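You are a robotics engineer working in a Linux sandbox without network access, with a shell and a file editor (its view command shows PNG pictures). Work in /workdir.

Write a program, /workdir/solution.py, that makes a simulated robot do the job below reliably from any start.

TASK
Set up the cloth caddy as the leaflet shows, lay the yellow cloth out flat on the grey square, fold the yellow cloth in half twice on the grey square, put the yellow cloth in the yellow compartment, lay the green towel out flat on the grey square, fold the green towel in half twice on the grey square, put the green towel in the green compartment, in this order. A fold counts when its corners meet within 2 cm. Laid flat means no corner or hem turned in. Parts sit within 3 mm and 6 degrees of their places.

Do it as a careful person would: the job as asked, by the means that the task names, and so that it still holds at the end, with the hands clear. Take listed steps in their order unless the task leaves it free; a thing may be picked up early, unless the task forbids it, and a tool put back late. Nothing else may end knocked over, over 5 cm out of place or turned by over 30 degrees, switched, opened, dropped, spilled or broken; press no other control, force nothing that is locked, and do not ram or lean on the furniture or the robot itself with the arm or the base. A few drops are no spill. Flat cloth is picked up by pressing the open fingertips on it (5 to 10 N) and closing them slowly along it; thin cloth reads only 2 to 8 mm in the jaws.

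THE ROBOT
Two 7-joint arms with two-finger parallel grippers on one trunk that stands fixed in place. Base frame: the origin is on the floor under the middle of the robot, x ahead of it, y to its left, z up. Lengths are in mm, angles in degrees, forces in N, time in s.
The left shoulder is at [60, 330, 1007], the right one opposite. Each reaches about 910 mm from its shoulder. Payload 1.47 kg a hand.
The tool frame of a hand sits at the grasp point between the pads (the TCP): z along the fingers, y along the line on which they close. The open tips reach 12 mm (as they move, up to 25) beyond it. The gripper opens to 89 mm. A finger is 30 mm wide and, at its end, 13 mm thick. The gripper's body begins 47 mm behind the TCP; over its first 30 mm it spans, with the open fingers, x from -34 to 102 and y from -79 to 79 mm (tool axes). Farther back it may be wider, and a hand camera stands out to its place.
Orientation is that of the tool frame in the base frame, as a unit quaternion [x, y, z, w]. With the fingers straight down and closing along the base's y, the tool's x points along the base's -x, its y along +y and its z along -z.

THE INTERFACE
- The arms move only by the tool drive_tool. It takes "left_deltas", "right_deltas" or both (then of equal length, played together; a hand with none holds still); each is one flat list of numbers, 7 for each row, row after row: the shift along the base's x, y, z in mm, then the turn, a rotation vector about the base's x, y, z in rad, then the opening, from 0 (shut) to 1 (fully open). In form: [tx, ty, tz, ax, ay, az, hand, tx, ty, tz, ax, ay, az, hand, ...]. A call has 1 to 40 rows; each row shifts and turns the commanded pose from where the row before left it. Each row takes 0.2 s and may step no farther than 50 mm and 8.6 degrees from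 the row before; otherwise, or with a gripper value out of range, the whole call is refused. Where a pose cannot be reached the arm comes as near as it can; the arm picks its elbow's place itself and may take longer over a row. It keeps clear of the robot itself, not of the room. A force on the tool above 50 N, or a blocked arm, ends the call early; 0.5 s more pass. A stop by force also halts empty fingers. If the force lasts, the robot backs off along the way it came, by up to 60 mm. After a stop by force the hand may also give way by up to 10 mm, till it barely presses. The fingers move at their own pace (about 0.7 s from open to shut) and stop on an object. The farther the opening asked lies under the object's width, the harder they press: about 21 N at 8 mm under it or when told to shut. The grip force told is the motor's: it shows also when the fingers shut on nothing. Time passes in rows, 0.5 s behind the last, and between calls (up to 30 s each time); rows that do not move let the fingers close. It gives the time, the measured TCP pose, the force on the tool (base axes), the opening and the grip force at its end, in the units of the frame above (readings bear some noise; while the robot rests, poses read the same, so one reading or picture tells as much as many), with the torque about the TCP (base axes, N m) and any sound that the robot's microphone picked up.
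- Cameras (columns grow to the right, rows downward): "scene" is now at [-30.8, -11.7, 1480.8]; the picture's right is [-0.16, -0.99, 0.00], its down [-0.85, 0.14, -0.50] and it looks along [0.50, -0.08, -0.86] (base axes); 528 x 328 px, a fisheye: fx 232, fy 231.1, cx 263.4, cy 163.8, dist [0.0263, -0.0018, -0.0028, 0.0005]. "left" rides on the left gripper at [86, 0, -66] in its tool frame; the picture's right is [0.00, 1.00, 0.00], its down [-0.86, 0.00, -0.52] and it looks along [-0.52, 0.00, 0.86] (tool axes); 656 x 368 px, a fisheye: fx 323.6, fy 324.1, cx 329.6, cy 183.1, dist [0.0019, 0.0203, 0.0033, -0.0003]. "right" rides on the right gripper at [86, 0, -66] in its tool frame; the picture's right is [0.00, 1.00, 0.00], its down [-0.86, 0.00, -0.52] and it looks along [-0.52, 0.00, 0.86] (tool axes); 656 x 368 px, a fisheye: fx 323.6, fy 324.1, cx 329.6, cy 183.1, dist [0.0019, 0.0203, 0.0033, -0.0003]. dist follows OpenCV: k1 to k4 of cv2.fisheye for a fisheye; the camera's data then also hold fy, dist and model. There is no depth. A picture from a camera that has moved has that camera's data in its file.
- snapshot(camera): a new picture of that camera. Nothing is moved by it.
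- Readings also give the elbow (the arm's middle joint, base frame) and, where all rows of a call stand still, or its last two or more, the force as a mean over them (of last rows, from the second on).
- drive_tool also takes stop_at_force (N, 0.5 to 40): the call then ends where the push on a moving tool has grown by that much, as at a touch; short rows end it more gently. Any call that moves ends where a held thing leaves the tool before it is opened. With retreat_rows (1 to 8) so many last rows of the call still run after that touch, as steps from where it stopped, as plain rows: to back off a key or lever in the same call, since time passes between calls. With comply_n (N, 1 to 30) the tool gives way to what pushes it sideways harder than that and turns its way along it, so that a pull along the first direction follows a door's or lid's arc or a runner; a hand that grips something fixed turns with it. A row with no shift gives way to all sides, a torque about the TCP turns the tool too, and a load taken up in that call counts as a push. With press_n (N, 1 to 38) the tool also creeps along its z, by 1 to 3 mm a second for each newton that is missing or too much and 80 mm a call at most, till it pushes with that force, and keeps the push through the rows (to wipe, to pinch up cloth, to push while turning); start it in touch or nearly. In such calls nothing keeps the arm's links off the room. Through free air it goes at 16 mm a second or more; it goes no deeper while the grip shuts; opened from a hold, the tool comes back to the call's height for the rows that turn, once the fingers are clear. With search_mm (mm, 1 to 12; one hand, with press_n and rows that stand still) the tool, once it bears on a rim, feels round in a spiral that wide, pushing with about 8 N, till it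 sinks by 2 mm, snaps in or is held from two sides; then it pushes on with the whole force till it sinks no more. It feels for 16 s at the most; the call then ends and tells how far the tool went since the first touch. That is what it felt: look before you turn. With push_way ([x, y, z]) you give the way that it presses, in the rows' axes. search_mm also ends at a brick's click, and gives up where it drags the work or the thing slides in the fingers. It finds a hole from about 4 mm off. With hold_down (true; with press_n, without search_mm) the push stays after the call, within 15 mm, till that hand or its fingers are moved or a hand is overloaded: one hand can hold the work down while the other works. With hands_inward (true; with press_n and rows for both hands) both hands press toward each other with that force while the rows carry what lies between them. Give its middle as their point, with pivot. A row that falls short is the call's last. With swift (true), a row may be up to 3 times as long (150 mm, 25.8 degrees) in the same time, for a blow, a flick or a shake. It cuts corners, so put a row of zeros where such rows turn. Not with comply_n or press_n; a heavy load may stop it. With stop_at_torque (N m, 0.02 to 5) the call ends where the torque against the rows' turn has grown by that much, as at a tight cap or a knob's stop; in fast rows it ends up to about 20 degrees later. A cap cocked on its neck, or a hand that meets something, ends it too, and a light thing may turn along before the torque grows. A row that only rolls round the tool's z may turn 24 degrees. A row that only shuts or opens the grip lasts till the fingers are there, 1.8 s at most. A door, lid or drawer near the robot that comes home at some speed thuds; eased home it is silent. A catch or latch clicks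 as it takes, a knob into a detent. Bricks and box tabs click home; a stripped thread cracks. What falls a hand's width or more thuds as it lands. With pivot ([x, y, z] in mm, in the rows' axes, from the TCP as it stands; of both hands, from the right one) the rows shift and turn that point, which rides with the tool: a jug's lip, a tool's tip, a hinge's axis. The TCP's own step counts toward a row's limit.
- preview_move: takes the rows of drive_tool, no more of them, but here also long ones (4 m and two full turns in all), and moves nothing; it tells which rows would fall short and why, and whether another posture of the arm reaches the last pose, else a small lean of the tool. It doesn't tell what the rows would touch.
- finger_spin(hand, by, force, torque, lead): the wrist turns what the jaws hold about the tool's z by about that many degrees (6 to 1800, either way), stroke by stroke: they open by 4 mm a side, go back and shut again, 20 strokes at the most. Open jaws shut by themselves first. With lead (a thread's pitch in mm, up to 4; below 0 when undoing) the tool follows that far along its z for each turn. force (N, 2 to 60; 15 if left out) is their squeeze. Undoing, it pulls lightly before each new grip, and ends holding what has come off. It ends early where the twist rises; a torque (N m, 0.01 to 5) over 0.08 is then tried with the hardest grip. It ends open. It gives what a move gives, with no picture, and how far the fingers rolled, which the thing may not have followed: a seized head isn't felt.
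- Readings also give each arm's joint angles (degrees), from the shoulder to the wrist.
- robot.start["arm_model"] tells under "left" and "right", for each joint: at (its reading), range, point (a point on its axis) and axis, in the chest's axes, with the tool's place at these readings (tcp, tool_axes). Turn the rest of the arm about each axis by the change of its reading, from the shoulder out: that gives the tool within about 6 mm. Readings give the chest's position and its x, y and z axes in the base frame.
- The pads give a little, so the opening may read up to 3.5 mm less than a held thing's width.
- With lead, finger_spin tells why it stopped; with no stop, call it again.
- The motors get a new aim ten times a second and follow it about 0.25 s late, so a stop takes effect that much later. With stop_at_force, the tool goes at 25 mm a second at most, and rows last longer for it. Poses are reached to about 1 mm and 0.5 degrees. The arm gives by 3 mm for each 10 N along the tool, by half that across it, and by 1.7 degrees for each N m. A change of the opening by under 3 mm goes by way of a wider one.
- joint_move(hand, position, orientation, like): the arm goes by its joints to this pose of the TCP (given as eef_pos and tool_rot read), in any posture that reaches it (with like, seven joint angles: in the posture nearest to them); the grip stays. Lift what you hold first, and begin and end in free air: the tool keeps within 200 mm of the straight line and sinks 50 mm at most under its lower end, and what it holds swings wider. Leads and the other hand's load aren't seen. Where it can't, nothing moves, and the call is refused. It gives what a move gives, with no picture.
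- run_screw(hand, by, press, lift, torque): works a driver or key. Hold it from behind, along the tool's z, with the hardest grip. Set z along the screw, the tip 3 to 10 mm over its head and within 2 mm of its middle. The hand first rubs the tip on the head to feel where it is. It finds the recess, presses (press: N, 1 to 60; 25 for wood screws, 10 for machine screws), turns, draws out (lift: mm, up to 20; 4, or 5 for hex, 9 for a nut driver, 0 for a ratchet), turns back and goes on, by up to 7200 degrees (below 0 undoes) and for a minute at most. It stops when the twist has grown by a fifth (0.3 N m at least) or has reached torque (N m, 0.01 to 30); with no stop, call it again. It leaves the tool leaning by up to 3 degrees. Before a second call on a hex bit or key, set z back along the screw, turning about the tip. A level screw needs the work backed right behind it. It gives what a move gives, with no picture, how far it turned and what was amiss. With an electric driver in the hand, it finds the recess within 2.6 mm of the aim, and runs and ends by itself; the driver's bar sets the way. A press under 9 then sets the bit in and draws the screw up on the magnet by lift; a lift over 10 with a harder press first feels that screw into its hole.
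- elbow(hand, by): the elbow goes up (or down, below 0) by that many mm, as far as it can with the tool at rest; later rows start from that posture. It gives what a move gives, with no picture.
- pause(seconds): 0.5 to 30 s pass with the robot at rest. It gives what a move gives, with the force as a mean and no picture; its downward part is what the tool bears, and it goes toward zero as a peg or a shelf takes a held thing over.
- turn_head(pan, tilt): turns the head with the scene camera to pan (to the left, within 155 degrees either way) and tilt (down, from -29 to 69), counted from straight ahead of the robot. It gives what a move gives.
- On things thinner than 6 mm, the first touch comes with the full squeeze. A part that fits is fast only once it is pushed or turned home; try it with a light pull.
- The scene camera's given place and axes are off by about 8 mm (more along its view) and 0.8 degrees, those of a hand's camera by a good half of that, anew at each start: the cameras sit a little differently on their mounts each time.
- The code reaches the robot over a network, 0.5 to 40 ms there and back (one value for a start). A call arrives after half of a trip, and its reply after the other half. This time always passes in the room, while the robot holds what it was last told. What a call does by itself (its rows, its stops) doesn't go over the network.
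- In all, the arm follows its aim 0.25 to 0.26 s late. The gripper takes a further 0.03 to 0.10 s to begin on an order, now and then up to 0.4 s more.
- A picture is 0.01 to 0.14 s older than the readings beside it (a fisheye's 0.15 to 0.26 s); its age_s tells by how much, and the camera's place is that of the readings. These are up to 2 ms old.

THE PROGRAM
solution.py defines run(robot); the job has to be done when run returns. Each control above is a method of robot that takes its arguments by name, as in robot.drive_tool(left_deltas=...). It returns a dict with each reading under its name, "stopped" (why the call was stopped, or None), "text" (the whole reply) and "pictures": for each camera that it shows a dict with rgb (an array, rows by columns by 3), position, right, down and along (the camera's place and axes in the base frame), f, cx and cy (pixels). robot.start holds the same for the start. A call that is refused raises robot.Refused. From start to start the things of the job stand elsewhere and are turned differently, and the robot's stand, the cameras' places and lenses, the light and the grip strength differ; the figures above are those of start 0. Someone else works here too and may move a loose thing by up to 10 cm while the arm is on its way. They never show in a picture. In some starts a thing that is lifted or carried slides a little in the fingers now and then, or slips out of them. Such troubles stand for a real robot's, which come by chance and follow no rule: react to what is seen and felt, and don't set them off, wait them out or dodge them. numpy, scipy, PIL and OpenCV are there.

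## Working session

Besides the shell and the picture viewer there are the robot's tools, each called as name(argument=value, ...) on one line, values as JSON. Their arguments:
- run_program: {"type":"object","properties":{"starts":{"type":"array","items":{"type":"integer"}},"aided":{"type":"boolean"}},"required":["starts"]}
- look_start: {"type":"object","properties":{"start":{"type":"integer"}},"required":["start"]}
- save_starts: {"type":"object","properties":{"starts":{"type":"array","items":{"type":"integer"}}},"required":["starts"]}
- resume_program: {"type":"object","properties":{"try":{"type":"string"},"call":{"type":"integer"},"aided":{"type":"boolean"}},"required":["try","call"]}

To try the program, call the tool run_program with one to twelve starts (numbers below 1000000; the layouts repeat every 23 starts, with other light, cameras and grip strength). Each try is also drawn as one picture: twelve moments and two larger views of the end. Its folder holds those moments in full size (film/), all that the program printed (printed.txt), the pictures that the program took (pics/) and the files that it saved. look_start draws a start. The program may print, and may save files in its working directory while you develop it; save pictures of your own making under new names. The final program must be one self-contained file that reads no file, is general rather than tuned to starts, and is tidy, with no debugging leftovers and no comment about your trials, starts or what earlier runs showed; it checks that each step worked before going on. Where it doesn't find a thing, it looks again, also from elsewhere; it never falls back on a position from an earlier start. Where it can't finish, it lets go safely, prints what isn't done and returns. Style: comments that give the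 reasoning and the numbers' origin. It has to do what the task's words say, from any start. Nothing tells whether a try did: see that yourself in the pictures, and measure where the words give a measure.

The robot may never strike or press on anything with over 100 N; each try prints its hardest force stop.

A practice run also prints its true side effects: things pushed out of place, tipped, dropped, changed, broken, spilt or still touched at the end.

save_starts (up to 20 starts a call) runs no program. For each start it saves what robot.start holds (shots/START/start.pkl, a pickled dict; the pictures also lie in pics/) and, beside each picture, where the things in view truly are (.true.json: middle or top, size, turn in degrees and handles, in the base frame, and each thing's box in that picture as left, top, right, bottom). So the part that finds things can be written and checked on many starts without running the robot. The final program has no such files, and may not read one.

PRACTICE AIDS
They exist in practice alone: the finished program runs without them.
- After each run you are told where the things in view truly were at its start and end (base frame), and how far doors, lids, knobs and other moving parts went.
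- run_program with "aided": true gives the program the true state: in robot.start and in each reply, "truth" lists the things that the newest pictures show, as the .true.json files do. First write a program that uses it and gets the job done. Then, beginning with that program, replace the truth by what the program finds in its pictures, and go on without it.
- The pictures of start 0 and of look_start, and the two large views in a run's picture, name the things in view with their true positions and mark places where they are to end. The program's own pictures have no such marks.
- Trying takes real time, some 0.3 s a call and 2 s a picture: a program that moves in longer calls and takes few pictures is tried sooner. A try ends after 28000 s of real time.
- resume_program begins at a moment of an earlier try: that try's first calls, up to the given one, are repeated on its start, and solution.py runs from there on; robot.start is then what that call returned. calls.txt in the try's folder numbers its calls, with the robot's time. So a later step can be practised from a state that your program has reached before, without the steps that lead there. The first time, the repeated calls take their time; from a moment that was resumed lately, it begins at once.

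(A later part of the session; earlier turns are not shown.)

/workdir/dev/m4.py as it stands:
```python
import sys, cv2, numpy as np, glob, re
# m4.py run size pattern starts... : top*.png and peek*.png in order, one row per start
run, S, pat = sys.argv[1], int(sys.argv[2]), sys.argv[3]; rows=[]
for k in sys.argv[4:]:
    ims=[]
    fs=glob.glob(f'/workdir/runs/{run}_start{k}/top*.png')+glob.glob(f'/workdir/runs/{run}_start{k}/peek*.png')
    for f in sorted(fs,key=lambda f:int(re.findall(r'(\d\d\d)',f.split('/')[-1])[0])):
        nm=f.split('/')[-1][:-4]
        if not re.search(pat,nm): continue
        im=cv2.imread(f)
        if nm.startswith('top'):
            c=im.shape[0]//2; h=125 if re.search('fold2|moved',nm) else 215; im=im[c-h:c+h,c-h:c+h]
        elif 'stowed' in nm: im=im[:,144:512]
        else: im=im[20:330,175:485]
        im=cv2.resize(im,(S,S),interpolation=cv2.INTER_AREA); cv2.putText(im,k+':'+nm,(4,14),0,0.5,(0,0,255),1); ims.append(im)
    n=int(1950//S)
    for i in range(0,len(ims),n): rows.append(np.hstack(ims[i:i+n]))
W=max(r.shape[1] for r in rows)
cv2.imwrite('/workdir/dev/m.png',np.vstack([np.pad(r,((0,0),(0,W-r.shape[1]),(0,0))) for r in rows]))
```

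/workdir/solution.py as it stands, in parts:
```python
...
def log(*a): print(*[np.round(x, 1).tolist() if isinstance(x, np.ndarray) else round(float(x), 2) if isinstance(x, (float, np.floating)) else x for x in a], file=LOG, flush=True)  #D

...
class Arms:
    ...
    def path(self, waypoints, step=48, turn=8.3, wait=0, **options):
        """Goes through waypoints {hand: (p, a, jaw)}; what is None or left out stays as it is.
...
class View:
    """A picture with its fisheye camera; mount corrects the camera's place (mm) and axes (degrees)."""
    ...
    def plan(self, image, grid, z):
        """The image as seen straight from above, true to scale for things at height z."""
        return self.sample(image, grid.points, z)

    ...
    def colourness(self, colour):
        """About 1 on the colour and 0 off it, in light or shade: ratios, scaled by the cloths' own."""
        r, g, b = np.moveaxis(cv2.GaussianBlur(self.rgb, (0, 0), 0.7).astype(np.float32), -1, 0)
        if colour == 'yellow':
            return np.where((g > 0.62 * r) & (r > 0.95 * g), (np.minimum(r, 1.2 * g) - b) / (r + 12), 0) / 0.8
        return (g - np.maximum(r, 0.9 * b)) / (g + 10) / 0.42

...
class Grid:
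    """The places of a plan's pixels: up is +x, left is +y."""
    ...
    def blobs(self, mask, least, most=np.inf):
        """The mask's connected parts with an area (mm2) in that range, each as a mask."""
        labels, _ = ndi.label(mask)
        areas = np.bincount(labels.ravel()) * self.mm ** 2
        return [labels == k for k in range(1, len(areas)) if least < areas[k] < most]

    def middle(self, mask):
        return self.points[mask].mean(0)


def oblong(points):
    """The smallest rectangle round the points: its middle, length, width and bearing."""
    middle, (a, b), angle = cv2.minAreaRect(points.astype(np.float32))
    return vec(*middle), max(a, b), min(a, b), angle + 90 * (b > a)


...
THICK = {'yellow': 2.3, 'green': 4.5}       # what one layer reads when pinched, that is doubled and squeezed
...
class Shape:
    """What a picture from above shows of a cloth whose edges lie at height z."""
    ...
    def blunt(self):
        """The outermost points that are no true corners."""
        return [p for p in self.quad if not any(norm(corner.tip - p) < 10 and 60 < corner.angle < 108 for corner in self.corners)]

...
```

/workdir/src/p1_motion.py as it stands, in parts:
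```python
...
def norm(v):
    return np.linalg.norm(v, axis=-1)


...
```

View /workdir/dev/m.png

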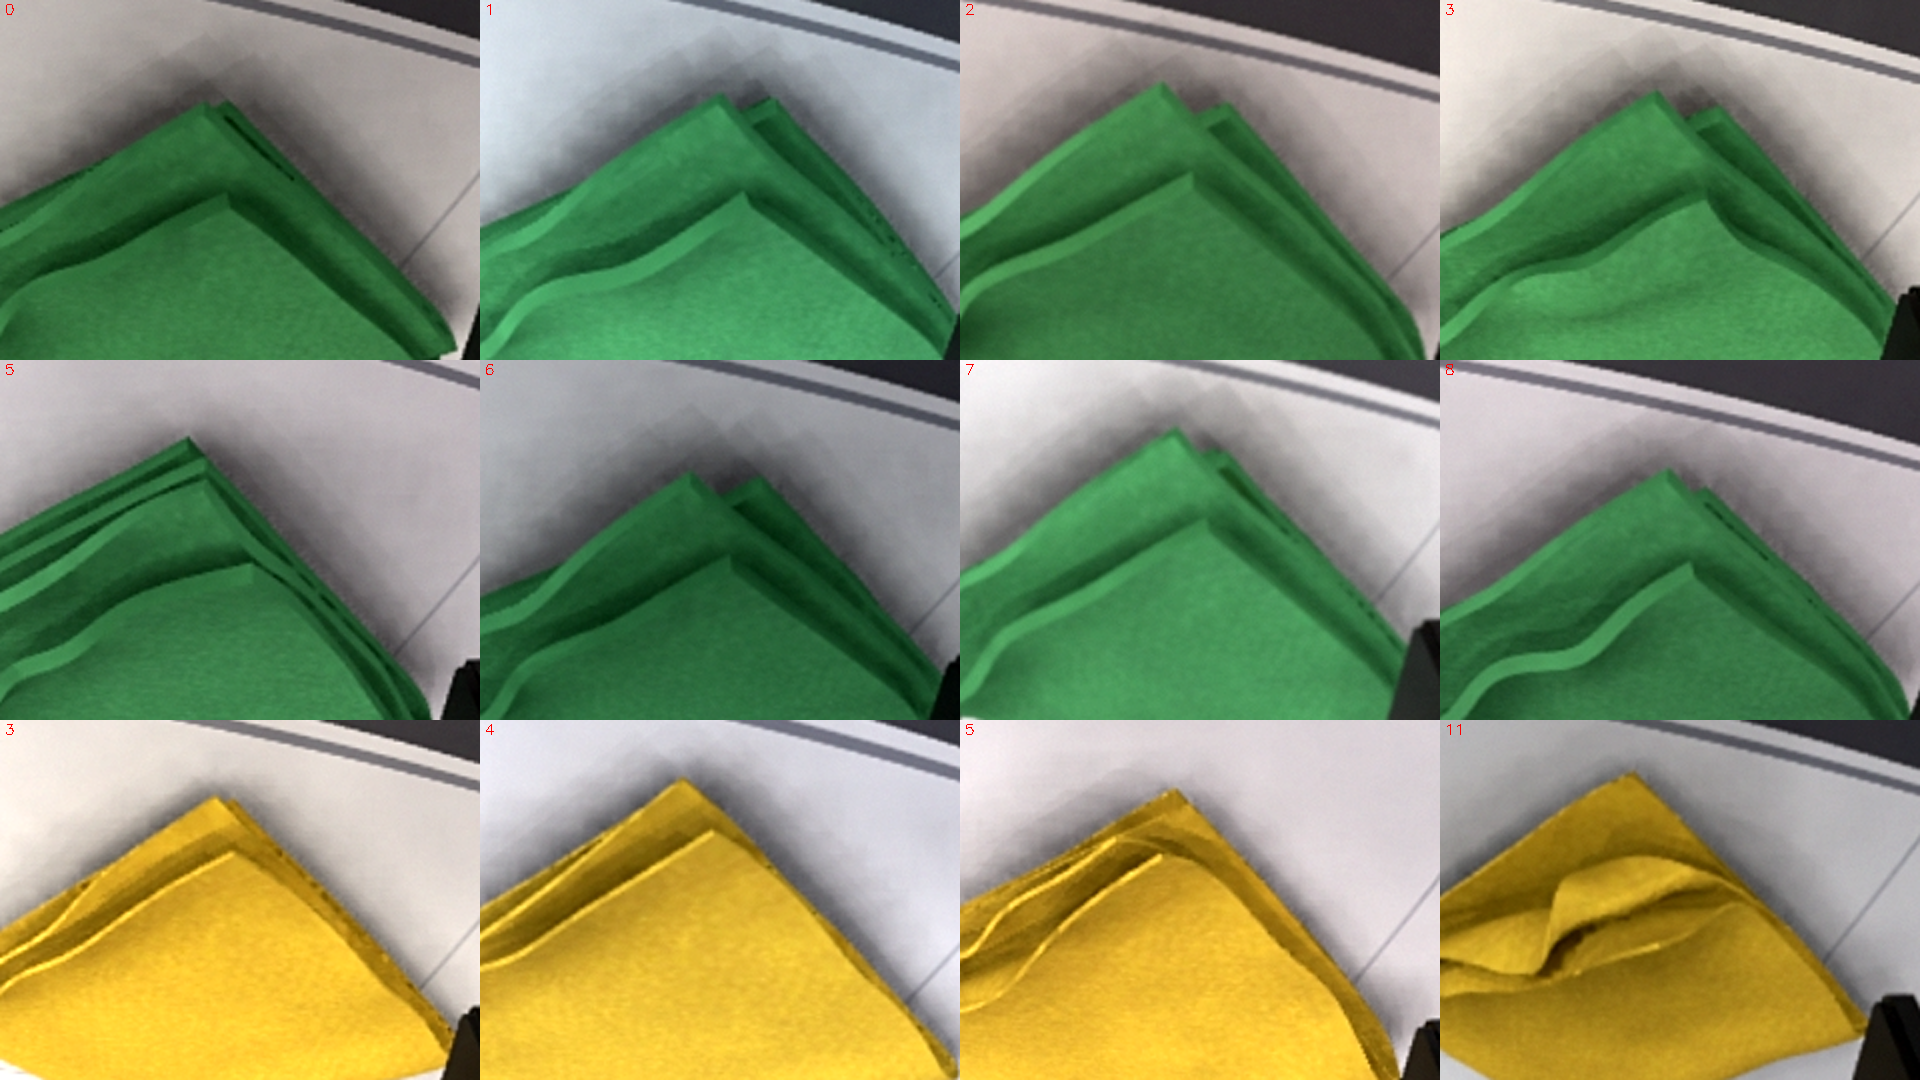

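```bash
cd /workdir; python3 - <<'E'
import pickle,glob,numpy as np
for run in ('027','026','025'):
  for d in sorted(glob.glob(f'runs/{run}_start*')):
    prev=None
    for f in sorted(glob.glob(d+'/snap_*')):
        s=pickle.load(open(f,'rb')); t=s['truth'].get('cloth caddy')
        if t:
            c=np.array(t['centre'][:2])
            if prev is not None and np.linalg.norm(c-prev[0])>1.5: print(d,prev[1][-18:],f[-18:],prev[0],c,t.get('yaw'),s['last']['time'])
            prev=(c,f)
E
grep -n "" runs/027_start5/log.txt | sed -n 1,40p | cut -c1-200
```

```text
runs/027_start0 /snap_002_left.pkl snap_003_right.pkl [ 620. -313.] [ 619. -315.] -89.0 21.6
runs/027_start5 /snap_023_left.pkl /snap_024_left.pkl [ 620. -263.] [ 616. -273.] -88.0 192.2
runs/027_start5 /snap_043_left.pkl /snap_044_left.pkl [ 616. -273.] [ 616. -276.] -87.0 385.0
runs/026_start0 /snap_002_left.pkl snap_003_right.pkl [ 620. -313.] [ 619. -315.] -89.0 21.5
runs/026_start5 /snap_027_left.pkl /snap_028_left.pkl [ 620. -263.] [ 619. -267.] -89.0 262.4
runs/026_start5 /snap_053_left.pkl /snap_054_left.pkl [ 619. -267.] [ 618. -269.] -89.0 574.0
runs/025_start0 /snap_002_left.pkl snap_003_right.pkl [ 620. -313.] [ 619. -315.] -89.0 21.7
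runs/025_start5 /snap_024_left.pkl /snap_025_left.pkl [ 620. -263.] [ 619. -267.] -89.0 217.3
1:   feel [542.5, -15.0, 0.0] -0.1 [-1.5, -1.6, 4.0]
2:level 739.9
3:mounts [604.41, 44.45, 0.05, 174.92, 3.28, -1.81, -3.33, 0.46, -0.26, -0.04, -4.8, 2.62, 1.91, -0.12, 0.18, -0.1] 0.23 806
4:caddy [619.309, -250.638, 0.018, 1.007] 0.09 136
5:look 015 t 69.7 cover 0.34 centre [562.2, 355.1] sides [106.0, 188.9, 143.7, 184.8] fill 1.12 seams 4976 oblong [211.9, 149.1, 163.8]
6:  pinch left 46.0 z [26.6] [38.4] f [7.0] open [1.6] [1.3]
7:look 017_d t 87.7 cover 0.54 centre [576.6, 70.5] sides [269.9, 129.3, 248.1, 160.7] fill 1.15 seams 2658 oblong [298.1, 182.3, 69.2]
8:  pinch left 46.0 z [28.3] [38.1] f [6.4] open [2.8] [2.3]
9:  pinch right 46.0 z [26.6] [36.8] f [7.6] open [3.0] [3.0]
10:  low 224.64
11:  way 1 stretched 218.31 2.9 3.7
12:look 020_s t 129.4 cover 0.76 centre [645.7, 57.4] sides [252.2, 268.5, 269.3, 151.0] fill 1.1 seams 286 oblong [270.4, 269.4, 157.8]
13:  pinch left 46.0 z [26.4] [38.0] f [6.0] open [2.2] [2.2]
14:  pinch right 46.0 z [26.5] [36.5] f [8.1] open [2.1] [2.1]
15:  way -1 stretched 184.5 2.2 2.1
16:look 023_s t 166.5 cover 0.97 centre [586.7, 47.2] sides [265.4, 268.1, 264.1, 264.6] fill 1.04 seams 0 oblong [275.3, 274.5, 90.8]
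17:FLAT yellow 166.5
18:  pinch left right 46 z [26.7, 26.5] [38.3, 38.1] f [6.8, 7.5] open [2.4, 2.5] [2.4, 2.5]
19:  hang 2.4 2.5
20:   untwist right [-129.3, 33.8, 129.3, 129.9, -26.3, 74.5, 22.9] [-10.9, -19.3, 0.1, 131.0, 0.1, 68.1, -0.8]
21:look 024fold1 t 195.9 cover 0.49 centre [592.9, 34.3] sides [133.9, 272.6, 133.0, 269.5] fill 1.03 seams 0 oblong [275.1, 138.8, 139.9]
22:  neat [-4.5, -3.3] 0.98
23:VARIANT {'release': 2, 'jaw': 46} True
24:   bears 2.99 off -0.33 sunk -1.69 [-3.1, -3.7, 7.5]
25:  scoop 46 open 7.5 7.5
26:  over 7.1
27:look 030fold2 t 219.6 cover 0.25 centre [540.6, 75.0] sides [136.8, 130.8, 134.7, 128.0] fill 1.09 seams 837 oblong [140.5, 138.0, 51.5]
28:  neat [-1.6, -4.1] 0.99
29:   bears 3.45 off 0.38 sunk -4.2 [-1.3, -1.4, 6.5]
30:  scoop 62 open 7.0 3.1
31:  laid 3.1
32:  stowed [-71.0, -78.0] [65.0, 71.0]
33:STOWED (62, 3.4499999999999997, False) True
34:look 035 t 258.0 cover 0.34 centre [796.4, 353.9] sides [148.3, 183.9, 76.4, 229.4] fill 1.14 seams 2724 oblong [222.6, 178.2, 44.9]
35:  pinch left 54.0 z [28.5] [39.2] f [6.2] open [7.4] [6.6]
36:look 037_d t 281.9 cover 0.48 centre [604.8, 62.6] sides [229.8, 120.2, 316.3, 78.1] fill 1.51 seams 1597 oblong [321.3, 193.3, 69.4]
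37:  pinch left 54.0 z [39.8] [50.9] f [7.9] open [10.0] [9.2]
38:  pinch right 54.0 z [29.8] [39.6] f [6.0] open [4.8] [4.8]
39:  low 166.43
40:  way 1 stretched 152.81 9.2 4.8
```

```bash
cd /workdir; for k in 0 1 2 3 4 5 6 7 8 9 10 11; do echo "$k $(grep -m1 mounts runs/027_start$k/log.txt | cut -c1-24) $(grep -m1 ^caddy runs/027_start$k/log.txt)"; grep -A1 "hang" runs/027_start$k/log.txt | grep untwist | cut -c1-70; done; cat dev/kin.py | head -60; cat dev/mock.py; grep -n "" runs/027_start5/calls.txt | awk -F'[ \t]+' '{print}' | sed -n 95,125p | cut -c1-170
```

```text
0 mounts [605.81, -6.45, 0 caddy [619.954, -303.162, 0.847, 1.004] 0.12 144
   untwist right [-21.4, -1.3, 61.5, 112.5, -23.8, 47.3, 53.9] [-20.7,
   untwist right [-53.0, -5.4, 91.6, 112.0, -17.9, 46.2, 49.4] [-6.0, 
1 mounts [603.97, -105.0,  caddy [619.237, -400.618, 0.038, 1.007] 0.12 144
   untwist right [-22.9, -17.3, 50.7, 124.5, -1.2, 40.8, 30.7] [-2.7, 
   untwist right [-105.1, 14.1, 140.6, 123.4, -35.0, 47.7, 53.9] [-3.1
2 mounts [605.38, -54.47,  caddy [619.87, -349.404, -0.085, 1.004] 0.12 138
   untwist right [-41.6, -18.6, 72.4, 118.1, 2.6, 43.0, 32.2] [-5.5, -
3 mounts [604.84, -56.06,  caddy [619.988, -350.628, 0.023, 1.004] 0.11 142
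   untwist right [-43.9, -22.6, 72.9, 118.6, 9.1, 43.1, 27.3] [-4.6, -
   untwist right [-80.3, 10.3, 121.0, 116.9, -35.9, 50.0, 58.7] [-5.8,
4 mounts [605.53, -55.91,  caddy [620.91, -350.186, 0.109, 1.006] 0.11 144
   untwist right [-28.9, -11.9, 61.8, 118.4, -8.1, 43.0, 39.7] [-3.2, 
   untwist right [-82.8, 8.1, 122.9, 116.2, -33.4, 49.6, 57.1] [-3.5, 
5 mounts [604.41, 44.45, 0 caddy [619.309, -250.638, 0.018, 1.007] 0.09 136
   untwist right [-129.3, 33.8, 129.3, 129.9, -26.3, 74.5, 22.9] [-10.
6 mounts [604.73, -105.7,  caddy [619.975, -400.692, 0.052, 1.002] 0.11 137
   untwist right [-29.3, -20.1, 55.7, 124.5, 4.8, 40.9, 25.5] [-2.3, -
   untwist right [-106.2, 13.9, 141.3, 123.0, -34.1, 47.5, 53.4] [-2.3
7 mounts [604.85, -55.85,  caddy [620.486, -350.848, 0.063, 1.006] 0.09 133
   untwist right [-44.0, -22.1, 73.2, 118.4, 8.9, 43.0, 27.7] [-4.9, -
8 mounts [605.28, -54.61,  caddy [620.061, -350.112, -0.07, 1.007] 0.12 144
   untwist right [-32.6, -13.1, 65.2, 118.7, -5.8, 42.6, 37.8] [-4.3, 
   untwist right [-80.0, 10.0, 121.2, 116.8, -36.0, 49.9, 58.9] [-3.9,
9 mounts [605.74, -55.14,  caddy [620.484, -350.357, 0.181, 1.004] 0.1 144
   untwist right [-44.9, -23.8, 73.4, 118.6, 11.4, 43.1, 25.8] [-4.7, 
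10 mounts [605.21, -54.73,  caddy [619.831, -349.702, -0.02, 1.003] 0.12 133
   untwist right [-24.3, -9.8, 58.3, 117.7, -11.8, 44.1, 42.8] [-4.5, 
   untwist right [-38.8, -18.1, 69.3, 119.0, 2.3, 42.6, 31.8] [-4.1, -
11 mounts [606.24, -105.18, caddy [620.817, -399.864, -0.044, 1.004] 0.09 144
   untwist right [-43.1, -30.3, 65.7, 123.7, 21.7, 43.6, 13.9] [-3.1, 
   untwist left [63.1, -42.1, -58.0, 127.7, -35.2, 80.1, 30.5] [-10.9,
import numpy as np, pickle
from scipy.spatial.transform import Rotation as Rot
from scipy.optimize import least_squares
M = pickle.load(open('/workdir/shots/0/start.pkl','rb'))['arm_model']
def fk(h, q):
    m = M[h]; R = np.eye(3); t = np.zeros(3); pts=[]
    for p, a, q0, qi in zip(m['point'], m['axis'], m['at'], q):
        p = np.array(p); a = np.array(a)/np.linalg.norm(a)
        pts.append(R@p+t+[0,0,1007])
        Ri = Rot.from_rotvec(a*np.radians(qi-q0)).as_matrix()
        t = R@(p-Ri@p)+t; R = R@Ri
    return R@np.array(m['tcp'])+t+[0,0,1007], R@np.array(m['tool_axes']).T, pts
def ori(yaw, lean=0, way=0):
    w = np.radians(way)
    return Rot.from_rotvec(np.radians(lean)*np.array([np.sin(w), -np.cos(w), 0]))*Rot.from_euler('z', yaw, degrees=True)*Rot.from_quat([0,1,0,0])
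def ik(h, p, R, q0=None, w=0.02):
    rg = np.array(M[h]['range']); R = R.as_matrix()
    best=None
    for j7 in ([-120,0,120] if q0 is None else [q0[6]]):
        q = np.array([0,10,0,100,0,60,j7],float) if q0 is None else np.array(q0,float)
        def f(x):
            a, B, _ = fk(h, x)
            return np.r_[a-p, 200*Rot.from_matrix(B@R.T).as_rotvec(), w*x[2], w*0.3*x[4]]
        r = least_squares(f, q, bounds=(rg[:,0]+2, rg[:,1]-2))
        if best is None or r.cost<best.cost: best=r
    return np.round(best.x), round(float(np.linalg.norm(best.fun[:6])),1)
if __name__=='__main__':
    for h,p,o in [('left',(480,50,1000),(270,90,-90)),('left',(480,50,1200),(90,90,-90)),('left',(480,50,1200),(90,45,-90)),('left',(480,50,900),(270,90,-90)),
                  ('right',(480,-50,1000),(90,90,90)),('right',(480,-50,1200),(270,90,90)),('right',(480,-50,1200),(270,45,90)),
                  ('left',(740,25,766),(180,0,0)),('left',(740,25,766),(180,30,0)),('left',(470,25,766),(180,30,180)),('left',(470,25,766),(180,50,180)),('right',(740,-85,766),(180,0,0)),
                  ('left',(790,350,766),(180,10,0)),('left',(890,350,766),(180,30,0)),('right',(780,-440,790),(180,0,0)),('right',(780,-440,790),(180,10,0)),('right',(730,-565,790),(180,0,0)),('right',(672,-680,790),(180,0,0)),('right',(724,-602,800),(180,0,0)),
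                  ('right',(714,-250,780),(180,0,0)),('right',(400,-400,950),(180,0,0))]:
        print(h,p,o,*ik(h,np.array(p,float),ori(*o)))
import sys,glob,pickle,os,copy,numpy as np
sys.path.insert(0,'/workdir'); os.makedirs('/tmp/mock',exist_ok=True); os.chdir('/tmp/mock')
from solution import *
def snap(run,n): return pickle.load(open(glob.glob(f'/workdir/runs/{run}/snap_{n:03d}_*')[0],'rb'))
class Mock:
    class Refused(Exception): pass
    def __init__(s,sn,verbose=False): s.sn=sn; s.start=s.state=dict(sn['last']); s.v=verbose
    def snapshot(s,camera): return dict(s.state,pictures={camera:s.sn['pic']})
    def turn_head(s,**k): return s.state
    def pause(s,**k): return s.state
    def joint_move(s,**k): return s.state
    def drive_tool(s,**k):
        st=s.state=dict(s.state,stopped=None)
        for h in BOTH:
            if h+'_deltas' not in k: continue
            rows=np.reshape(k[h+'_deltas'],(-1,7)); m=3 if k.get('swift') else 1
            assert len(rows)<=40 and norm(rows[:,:3]).max()<=50*m and np.degrees(norm(rows[:,3:6]).max())<=8.6*m and 0<=rows[:,6].min() and rows[:,6].max()<=1,rows
            p=np.array(st[h+'_eef_pos'],float); r=Rot.from_quat(st[h+'_tool_rot'])
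            for row in rows: p=p+row[:3]; r=Rot.from_rotvec(row[3:6])*r
            if 'stop_at_force' in k or 'press_n' in k: p[2]=max(p[2],s.sn['level']+24)
            st[h+'_eef_pos']=p.tolist(); st[h+'_tool_rot']=r.as_quat().tolist(); st[h+'_opening']=max(rows[-1,6]*89,4); st[h+'_ft_force']=[0,0,k.get('press_n',0)]
            st['time']+=0.2*len(rows)+0.5
            if s.v: print(h,len(rows),(p-[0,0,s.sn['level']]).round(0),'tips',(p-[0,0,s.sn['level']]+TIP*r.apply(UP)).round(0),attitude_of(r,200).round(0),round(rows[-1,6]*89),{a:b for a,b in k.items() if 'deltas' not in a},'wrist',round(radius(h,p-WRIST*r.apply(UP))))
        return st
def setup(run,n,colour,layers,sq,verbose=True):
    sn=snap(run,n); arms=Arms(Mock(sn,verbose)); arms.level=sn['level']; arms.mount={h:sn['mount'] for h in (L,R,'scene')}
    for h in BOTH: arms.sync(h)
    c=Cloth(arms,colour,vec(*sq),Caddy(vec(620,sq[1]-295),0)); v=View(sn['pic'],sn['level'],sn['mount']); z=c.thick*(layers-.5); g=Grid(v.eye[:2]+(25,0),270)
    return c,Shape(v,g,ndi.binary_fill_holes(c.patches(v,g,z)[0]),z)
95:95 172.5 s drive_tool
96:96 173.8 s drive_tool
97:97 177.3 s drive_tool
98:98 179.0 s drive_tool
99:99 180.6 s drive_tool
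100:100 181.7 s drive_tool
101:101 184.4 s drive_tool
102:102 186.4 s drive_tool
103:103 187.5 s drive_tool
104:104 189.4 s drive_tool
105:105 192.2 s drive_tool
106:106 192.3 s snapshot
107:107 195.9 s joint_move
108:108 199.2 s drive_tool
109:109 200.8 s drive_tool
110:110 201.9 s drive_tool
111:111 204.3 s drive_tool
112:112 204.3 s snapshot
113:113 205.3 s drive_tool
114:114 208.6 s drive_tool
115:115 208.6 s snapshot
116:116 208.7 s snapshot
117:117 211.7 s drive_tool
118:118 211.7 s snapshot
119:119 213.5 s drive_tool
120:120 213.5 s snapshot
121:121 216.1 s drive_tool
122:122 219.6 s drive_tool
123:123 219.6 s snapshot
124:124 224.4 s drive_tool
125:125 224.4 s snapshot
```

```bash
cd /workdir; ls runs/027_start*/peek*knot* ; for k in 0 1 2 3 4 5 6 7 8 9 10 11; do echo "$k: $(grep -E '^look|FLAT' runs/027_start$k/log.txt | grep -v fold | sed -E 's/look [0-9]+([_a-z]*) t [0-9.]+ cover ([0-9.]+).*/\1\2/; s/FLAT.*/|/' | tr '\n' ' ')"; done; python3 dev/m4.py 027 240 'top...(_.)?$|knot' 1 6 7 8
```

```text
runs/027_start1/peek027knot.png
runs/027_start1/peek028inknot.png
runs/027_start1/peek029unknot.png
runs/027_start1/peek034knot.png
runs/027_start1/peek035inknot.png
runs/027_start1/peek036unknot.png
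runs/027_start1/peek041knot.png
runs/027_start1/peek042inknot.png
runs/027_start1/peek043unknot.png
0: 0.29 _d0.35 _s0.99 | 0.36 _d0.52 _s1.0 | 
1: 0.35 _d0.51 _s0.73 _s0.96 _s0.95 _k0.98 _s0.95 _k0.98 _s0.99 _k0.99 _k0.99 | 0.36 _d0.58 _s1.0 | 
2: 0.41 _d0.33 _s0.67 _s0.96 _s1.0 | 0.39 _d0.52 _s1.01 | 
3: 0.4 _d0.46 _s0.99 | 0.36 _d0.54 _s1.0 | 
4: 0.36 _d0.39 _s0.98 | 0.37 _d0.62 _s0.99 | 
5: 0.34 _d0.54 _s0.76 _s0.97 | 0.34 _d0.48 _x0.61 _s1.0 | 
6: 0.38 _d0.47 _d0.62 _x0.62 _s0.84 _s0.95 _s0.99 | 0.38 _d0.5 _s1.0 | 
7: 0.36 _d0.42 _s0.66 _s0.96 _s0.95 _s0.97 | 0.41 _d0.6 _s1.01 | 
8: 0.38 _d0.53 _x0.68 _x0.77 _s0.84 _s0.97 | 0.35 _d0.53 _s1.01 | 
9: 0.37 _d0.46 _s0.57 _s0.98 | 0.35 _d0.56 _s1.0 | 
10: 0.38 _d0.39 _s0.99 | 0.4 _d0.44 _s0.99 | 
11: 0.34 _d0.51 _s0.79 _s0.97 _s0.93 _s0.98 | 0.36 _d0.57 _s1.01 | 
```

View /workdir/dev/m.png

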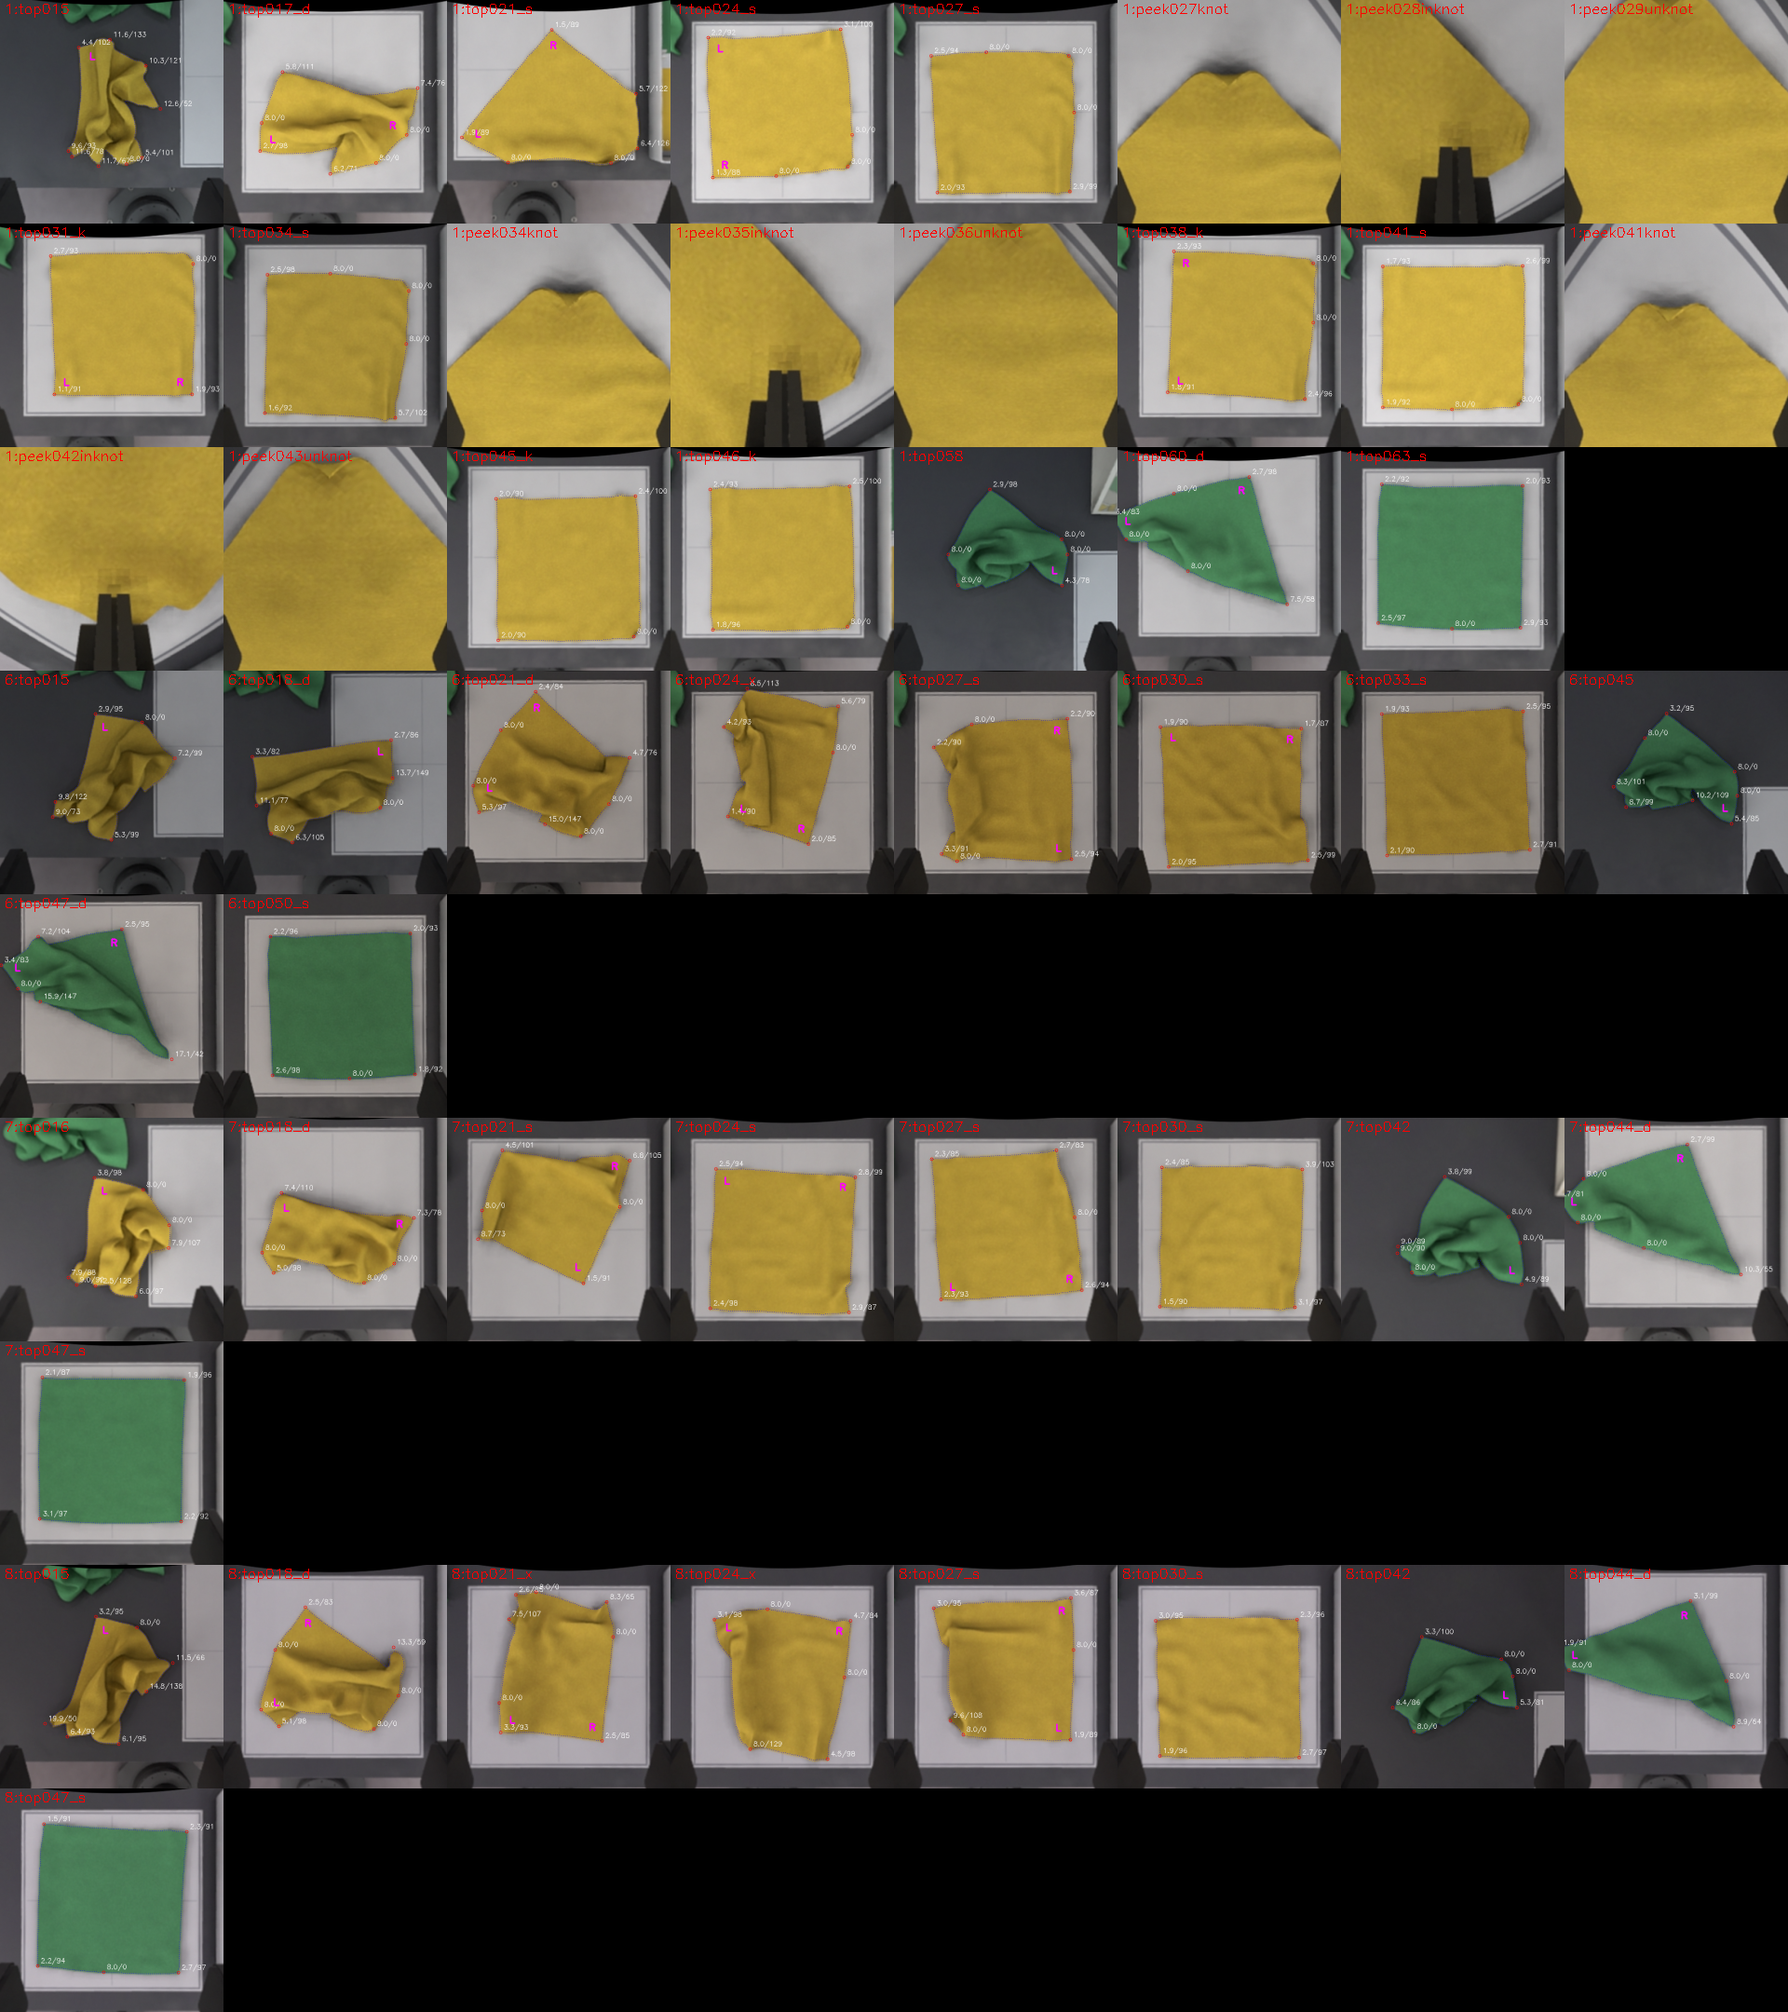

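```bash
cd /workdir; python3 - <<'E'
import cv2,glob,numpy as np,re
ims=[]
for f,(y,x) in (('027knot',(60,250)),('034knot',(50,250)),('041knot',(80,230)),('043unknot',(0,240)),('028inknot',(140,330)),('035inknot',(140,330))):
    im=cv2.imread(f'runs/027_start1/peek{f}.png')[y:y+120,x:x+160]
    g=im[...,1].astype(np.float32); m=np.median(g[im[...,0]<100])
    im=np.clip((im.astype(np.float32)-m*0.55)*2.2,0,255).astype(np.uint8)
    im=cv2.resize(im,(560,420),interpolation=cv2.INTER_CUBIC); cv2.putText(im,f,(4,14),0,0.5,(0,0,255),1); ims.append(im)
cv2.imwrite('dev/m.png',np.vstack([np.hstack(ims[i:i+3]) for i in range(0,len(ims),3)]))
E
grep -E "rolled|pinch|look" runs/027_start1/log.txt | head -30 | cut -c1-130
```

```text
look 015 t 80.5 cover 0.35 centre [552.5, 206.1] sides [128.6, 181.0, 132.1, 206.6] fill 1.05 seams 4427 oblong [240.0, 162.2, 174
  pinch left 46.0 z [26.6] [37.8] f [6.8] open [3.8] [2.3]
look 017_d t 107.1 cover 0.51 centre [566.0, -108.8] sides [262.2, 152.6, 232.8, 151.9] fill 1.06 seams 2239 oblong [290.4, 181.3,
  pinch left 46.0 z [26.5] [38.3] f [7.7] open [2.7] [2.5]
  pinch right 46.0 z [26.3] [38.0] f [5.5] open [3.2] [3.2]
look 021_s t 151.0 cover 0.73 centre [522.5, -132.6] sides [205.0, 146.0, 278.5, 267.5] fill 1.17 seams 229 oblong [282.5, 269.2, 
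  pinch left 46.0 z [26.2] [38.3] f [7.6] open [2.4] [2.4]
  pinch right 46.0 z [26.8] [37.5] f [7.5] open [7.8] [6.8]
look 024_s t 188.0 cover 0.96 centre [617.2, -99.0] sides [253.8, 262.4, 261.3, 267.9] fill 1.06 seams 24 oblong [275.0, 273.9, 3.
  pinch left 46.0 z [27.9] [38.6] f [7.1] open [2.9] [2.9]
  pinch right 46.0 z [26.5] [38.8] f [8.4] open [4.4] [3.9]
look 027_s t 235.1 cover 0.95 centre [584.2, -100.5] sides [265.9, 259.4, 253.3, 261.7] fill 1.07 seams 0 oblong [276.0, 273.0, 90
  rolled right [0.8, -1.3, 6.4]
  rolled right [-0.5, 1.9, 5.2]
look 031_k t 263.8 cover 0.98 centre [606.3, -122.3] sides [262.5, 267.3, 263.6, 264.9] fill 1.06 seams 0 oblong [277.1, 275.5, 90
  pinch left 46.0 z [26.5] [37.4] f [6.0] open [3.6] [2.6]
  pinch right 46.0 z [26.6] [38.9] f [6.8] open [4.6] [4.6]
look 034_s t 306.7 cover 0.95 centre [586.1, -103.9] sides [262.7, 261.9, 249.9, 265.6] fill 1.06 seams 59 oblong [276.3, 276.2, 1
  rolled right [0.1, -1.1, 4.8]
  rolled right [-0.4, 1.5, 5.1]
look 038_k t 334.2 cover 0.98 centre [606.5, -126.8] sides [268.0, 262.1, 263.0, 269.3] fill 1.05 seams 0 oblong [277.9, 277.2, 17
  pinch left 46.0 z [26.5] [37.9] f [7.4] open [2.3] [2.3]
  pinch right 46.0 z [28.6] [39.4] f [7.1] open [2.2] [2.2]
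look 041_s t 375.7 cover 0.99 centre [600.2, -105.4] sides [267.7, 265.7, 260.7, 270.4] fill 1.05 seams 36 oblong [278.0, 275.0, 1
  rolled right [-0.4, -0.2, 6.9]
  rolled right [0.4, 1.8, 5.6]
look 045_k t 410.8 cover 0.99 centre [580.8, -123.2] sides [265.2, 269.5, 260.3, 269.8] fill 1.05 seams 33 oblong [278.5, 275.6, 0
look 046_k t 412.4 cover 0.99 centre [580.9, -122.9] sides [266.2, 269.3, 259.4, 269.0] fill 1.06 seams 28 oblong [277.9, 277.2, 1
  pinch left right 46 z [26.4, 26.5] [36.7, 38.6] f [6.8, 6.7] open [3.1, 2.8] [3.1, 2.8]
look 047fold1 t 447.6 cover 0.5 centre [591.2, -88.9] sides [132.8, 273.2, 134.8, 268.7] fill 1.04 seams 0 oblong [275.9, 138.1, 1
```

View /workdir/dev/m.png

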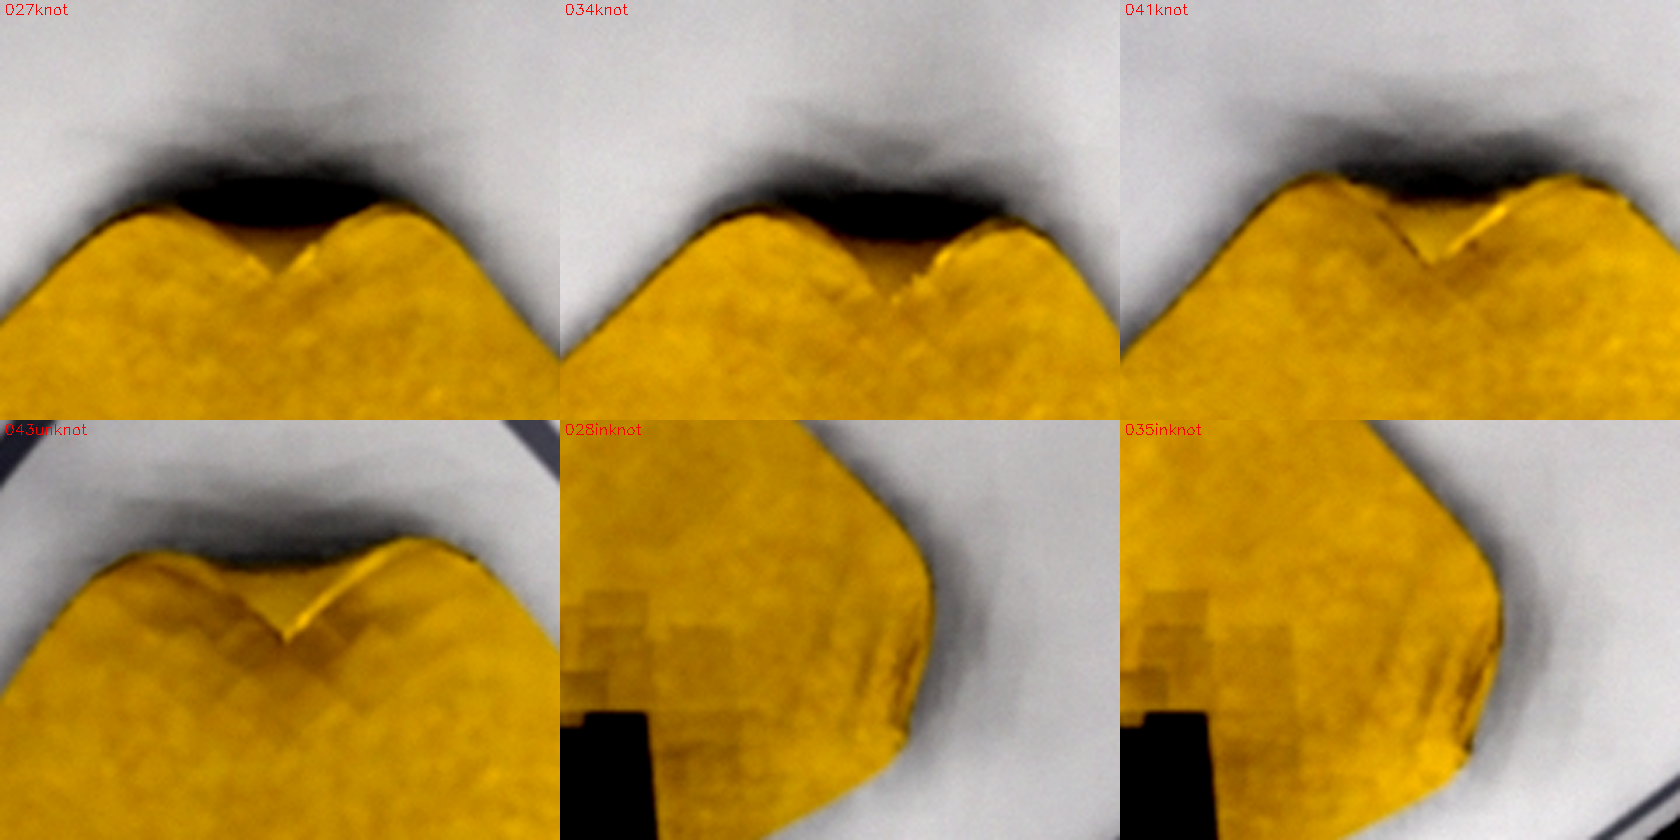

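```bash
cd /workdir; cat > dev/t14.py <<'E'
import sys,glob,pickle,cv2,re,numpy as np,os
sys.path.insert(0,'/workdir'); os.chdir('/tmp')
from solution import *
pat=sys.argv[1]; layers={'fold1':2,'fold2':4}[pat]
for a in sys.argv[2:]:
    run,ks=a.split(':')
    for k in ks.split(','):
        d0=f'/workdir/runs/{run}_start{k}'
        for f1 in sorted(glob.glob(d0+f'/top*{pat}.png')):
            n=int(re.findall(r'top(\d+)',f1)[0])
            s=pickle.load(open(glob.glob(f'{d0}/snap_{n:03d}_*')[0],'rb')); v=View(s['pic'],s['level'],s['mount'])
            for c in ['yellow','green']:
                z=THICK[c]*(layers-.5); g=Grid(v.eye[:2]+(25,0),200); m=v.plan(v.colourness(c),g,z)>0.5
                b=[b for b in g.blobs(m,9000) if norm(g.middle(b)-g.centre)<80]
                if not b: continue
                m=ndi.binary_fill_holes(b[0])
                light = np.log(cv2.GaussianBlur(v.plan(v.rgb[..., 1], g, z).astype(np.float32), (0, 0), 1.2) + 8)
                steps = np.hypot(ndi.sobel(light, 0), ndi.sobel(light, 1)) / 8
                depth=ndi.distance_transform_edt(m)
                sh=Shape(v,g,m,z); _,l,w,t=oblong(sh.outline)
                print(run,k,n,c[0],'size',round(l),round(w),'full',round(m.sum()/l/w,2),[int(np.sort(np.r_[np.zeros(40),depth[steps>th]])[-30]) for th in (0.02,0.03,0.04)], len(sh.blunt()))
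E
python3 dev/t14.py fold2 027:0,1,2,3,4,5,6,7,8,9,10,11; python3 dev/t14.py fold1 027:0,1,2,3,4,5,6,7,8,9,10,11
```

```text
027 0 28 y size 146 141 full 0.95 [28, 25, 23] 1
027 0 45 g size 146 140 full 0.95 [17, 15, 15] 1
027 1 53 y size 158 142 full 0.9 [58, 57, 57] 1
027 1 70 g size 147 138 full 0.94 [16, 15, 14] 0
027 2 35 y size 155 140 full 0.85 [64, 64, 64] 0
027 2 52 g size 148 139 full 0.94 [31, 16, 15] 0
027 3 27 y size 142 138 full 0.97 [7, 7, 7] 0
027 3 44 g size 148 139 full 0.95 [19, 18, 18] 0
027 4 27 y size 140 138 full 0.98 [8, 7, 7] 0
027 5 30 y size 140 138 full 0.99 [25, 23, 21] 1
027 5 50 g size 143 139 full 0.96 [43, 22, 22] 0
027 6 40 y size 140 122 full 0.98 [58, 54, 53] 0
027 6 57 g size 148 140 full 0.94 [21, 17, 17] 0
027 7 37 y size 144 142 full 0.93 [60, 59, 55] 1
027 7 54 g size 148 138 full 0.96 [18, 18, 17] 0
027 8 37 y size 140 137 full 0.88 [57, 57, 57] 1
027 8 54 g size 147 137 full 0.96 [39, 19, 18] 0
027 9 32 y size 141 141 full 0.98 [7, 6, 5] 0
027 9 49 g size 152 134 full 0.83 [57, 57, 54] 1
027 10 28 y size 143 141 full 0.95 [27, 6, 5] 0
027 11 36 y size 138 138 full 0.98 [27, 26, 25] 0
027 11 54 g size 150 138 full 0.95 [37, 18, 18] 0
027 0 22 y size 278 139 full 0.98 [4, 3, 1] 0
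027 0 39 g size 282 144 full 0.96 [1, 1, 1] 0
027 1 47 y size 276 138 full 0.99 [1, 0, 0] 0
027 1 64 g size 281 143 full 0.96 [2, 1, 1] 0
027 2 29 y size 276 139 full 0.99 [29, 2, 1] 0
027 2 46 g size 282 142 full 0.97 [3, 2, 2] 0
027 3 21 y size 281 138 full 0.98 [4, 2, 1] 0
027 3 38 g size 283 141 full 0.97 [2, 1, 1] 0
027 4 21 y size 278 138 full 0.98 [4, 4, 3] 0
027 4 38 g size 281 141 full 0.97 [3, 2, 2] 0
027 5 24 y size 275 139 full 0.98 [2, 2, 1] 0
027 5 44 g size 279 143 full 0.97 [2, 1, 1] 0
027 6 34 y size 279 138 full 0.99 [5, 5, 3] 0
027 6 51 g size 282 142 full 0.97 [3, 2, 1] 0
027 7 31 y size 280 139 full 0.97 [20, 18, 16] 0
027 7 48 g size 281 144 full 0.96 [2, 1, 1] 0
027 8 31 y size 280 137 full 0.97 [10, 8, 7] 1
027 8 48 g size 281 143 full 0.97 [2, 1, 1] 0
027 9 26 y size 279 138 full 0.98 [7, 6, 6] 0
027 9 43 g size 283 140 full 0.97 [5, 1, 1] 0
027 10 22 y size 282 139 full 0.98 [32, 3, 2] 0
027 10 39 g size 282 139 full 0.97 [2, 1, 1] 0
027 11 30 y size 279 139 full 0.98 [14, 5, 5] 0
027 11 48 g size 286 142 full 0.96 [3, 2, 2] 0
```

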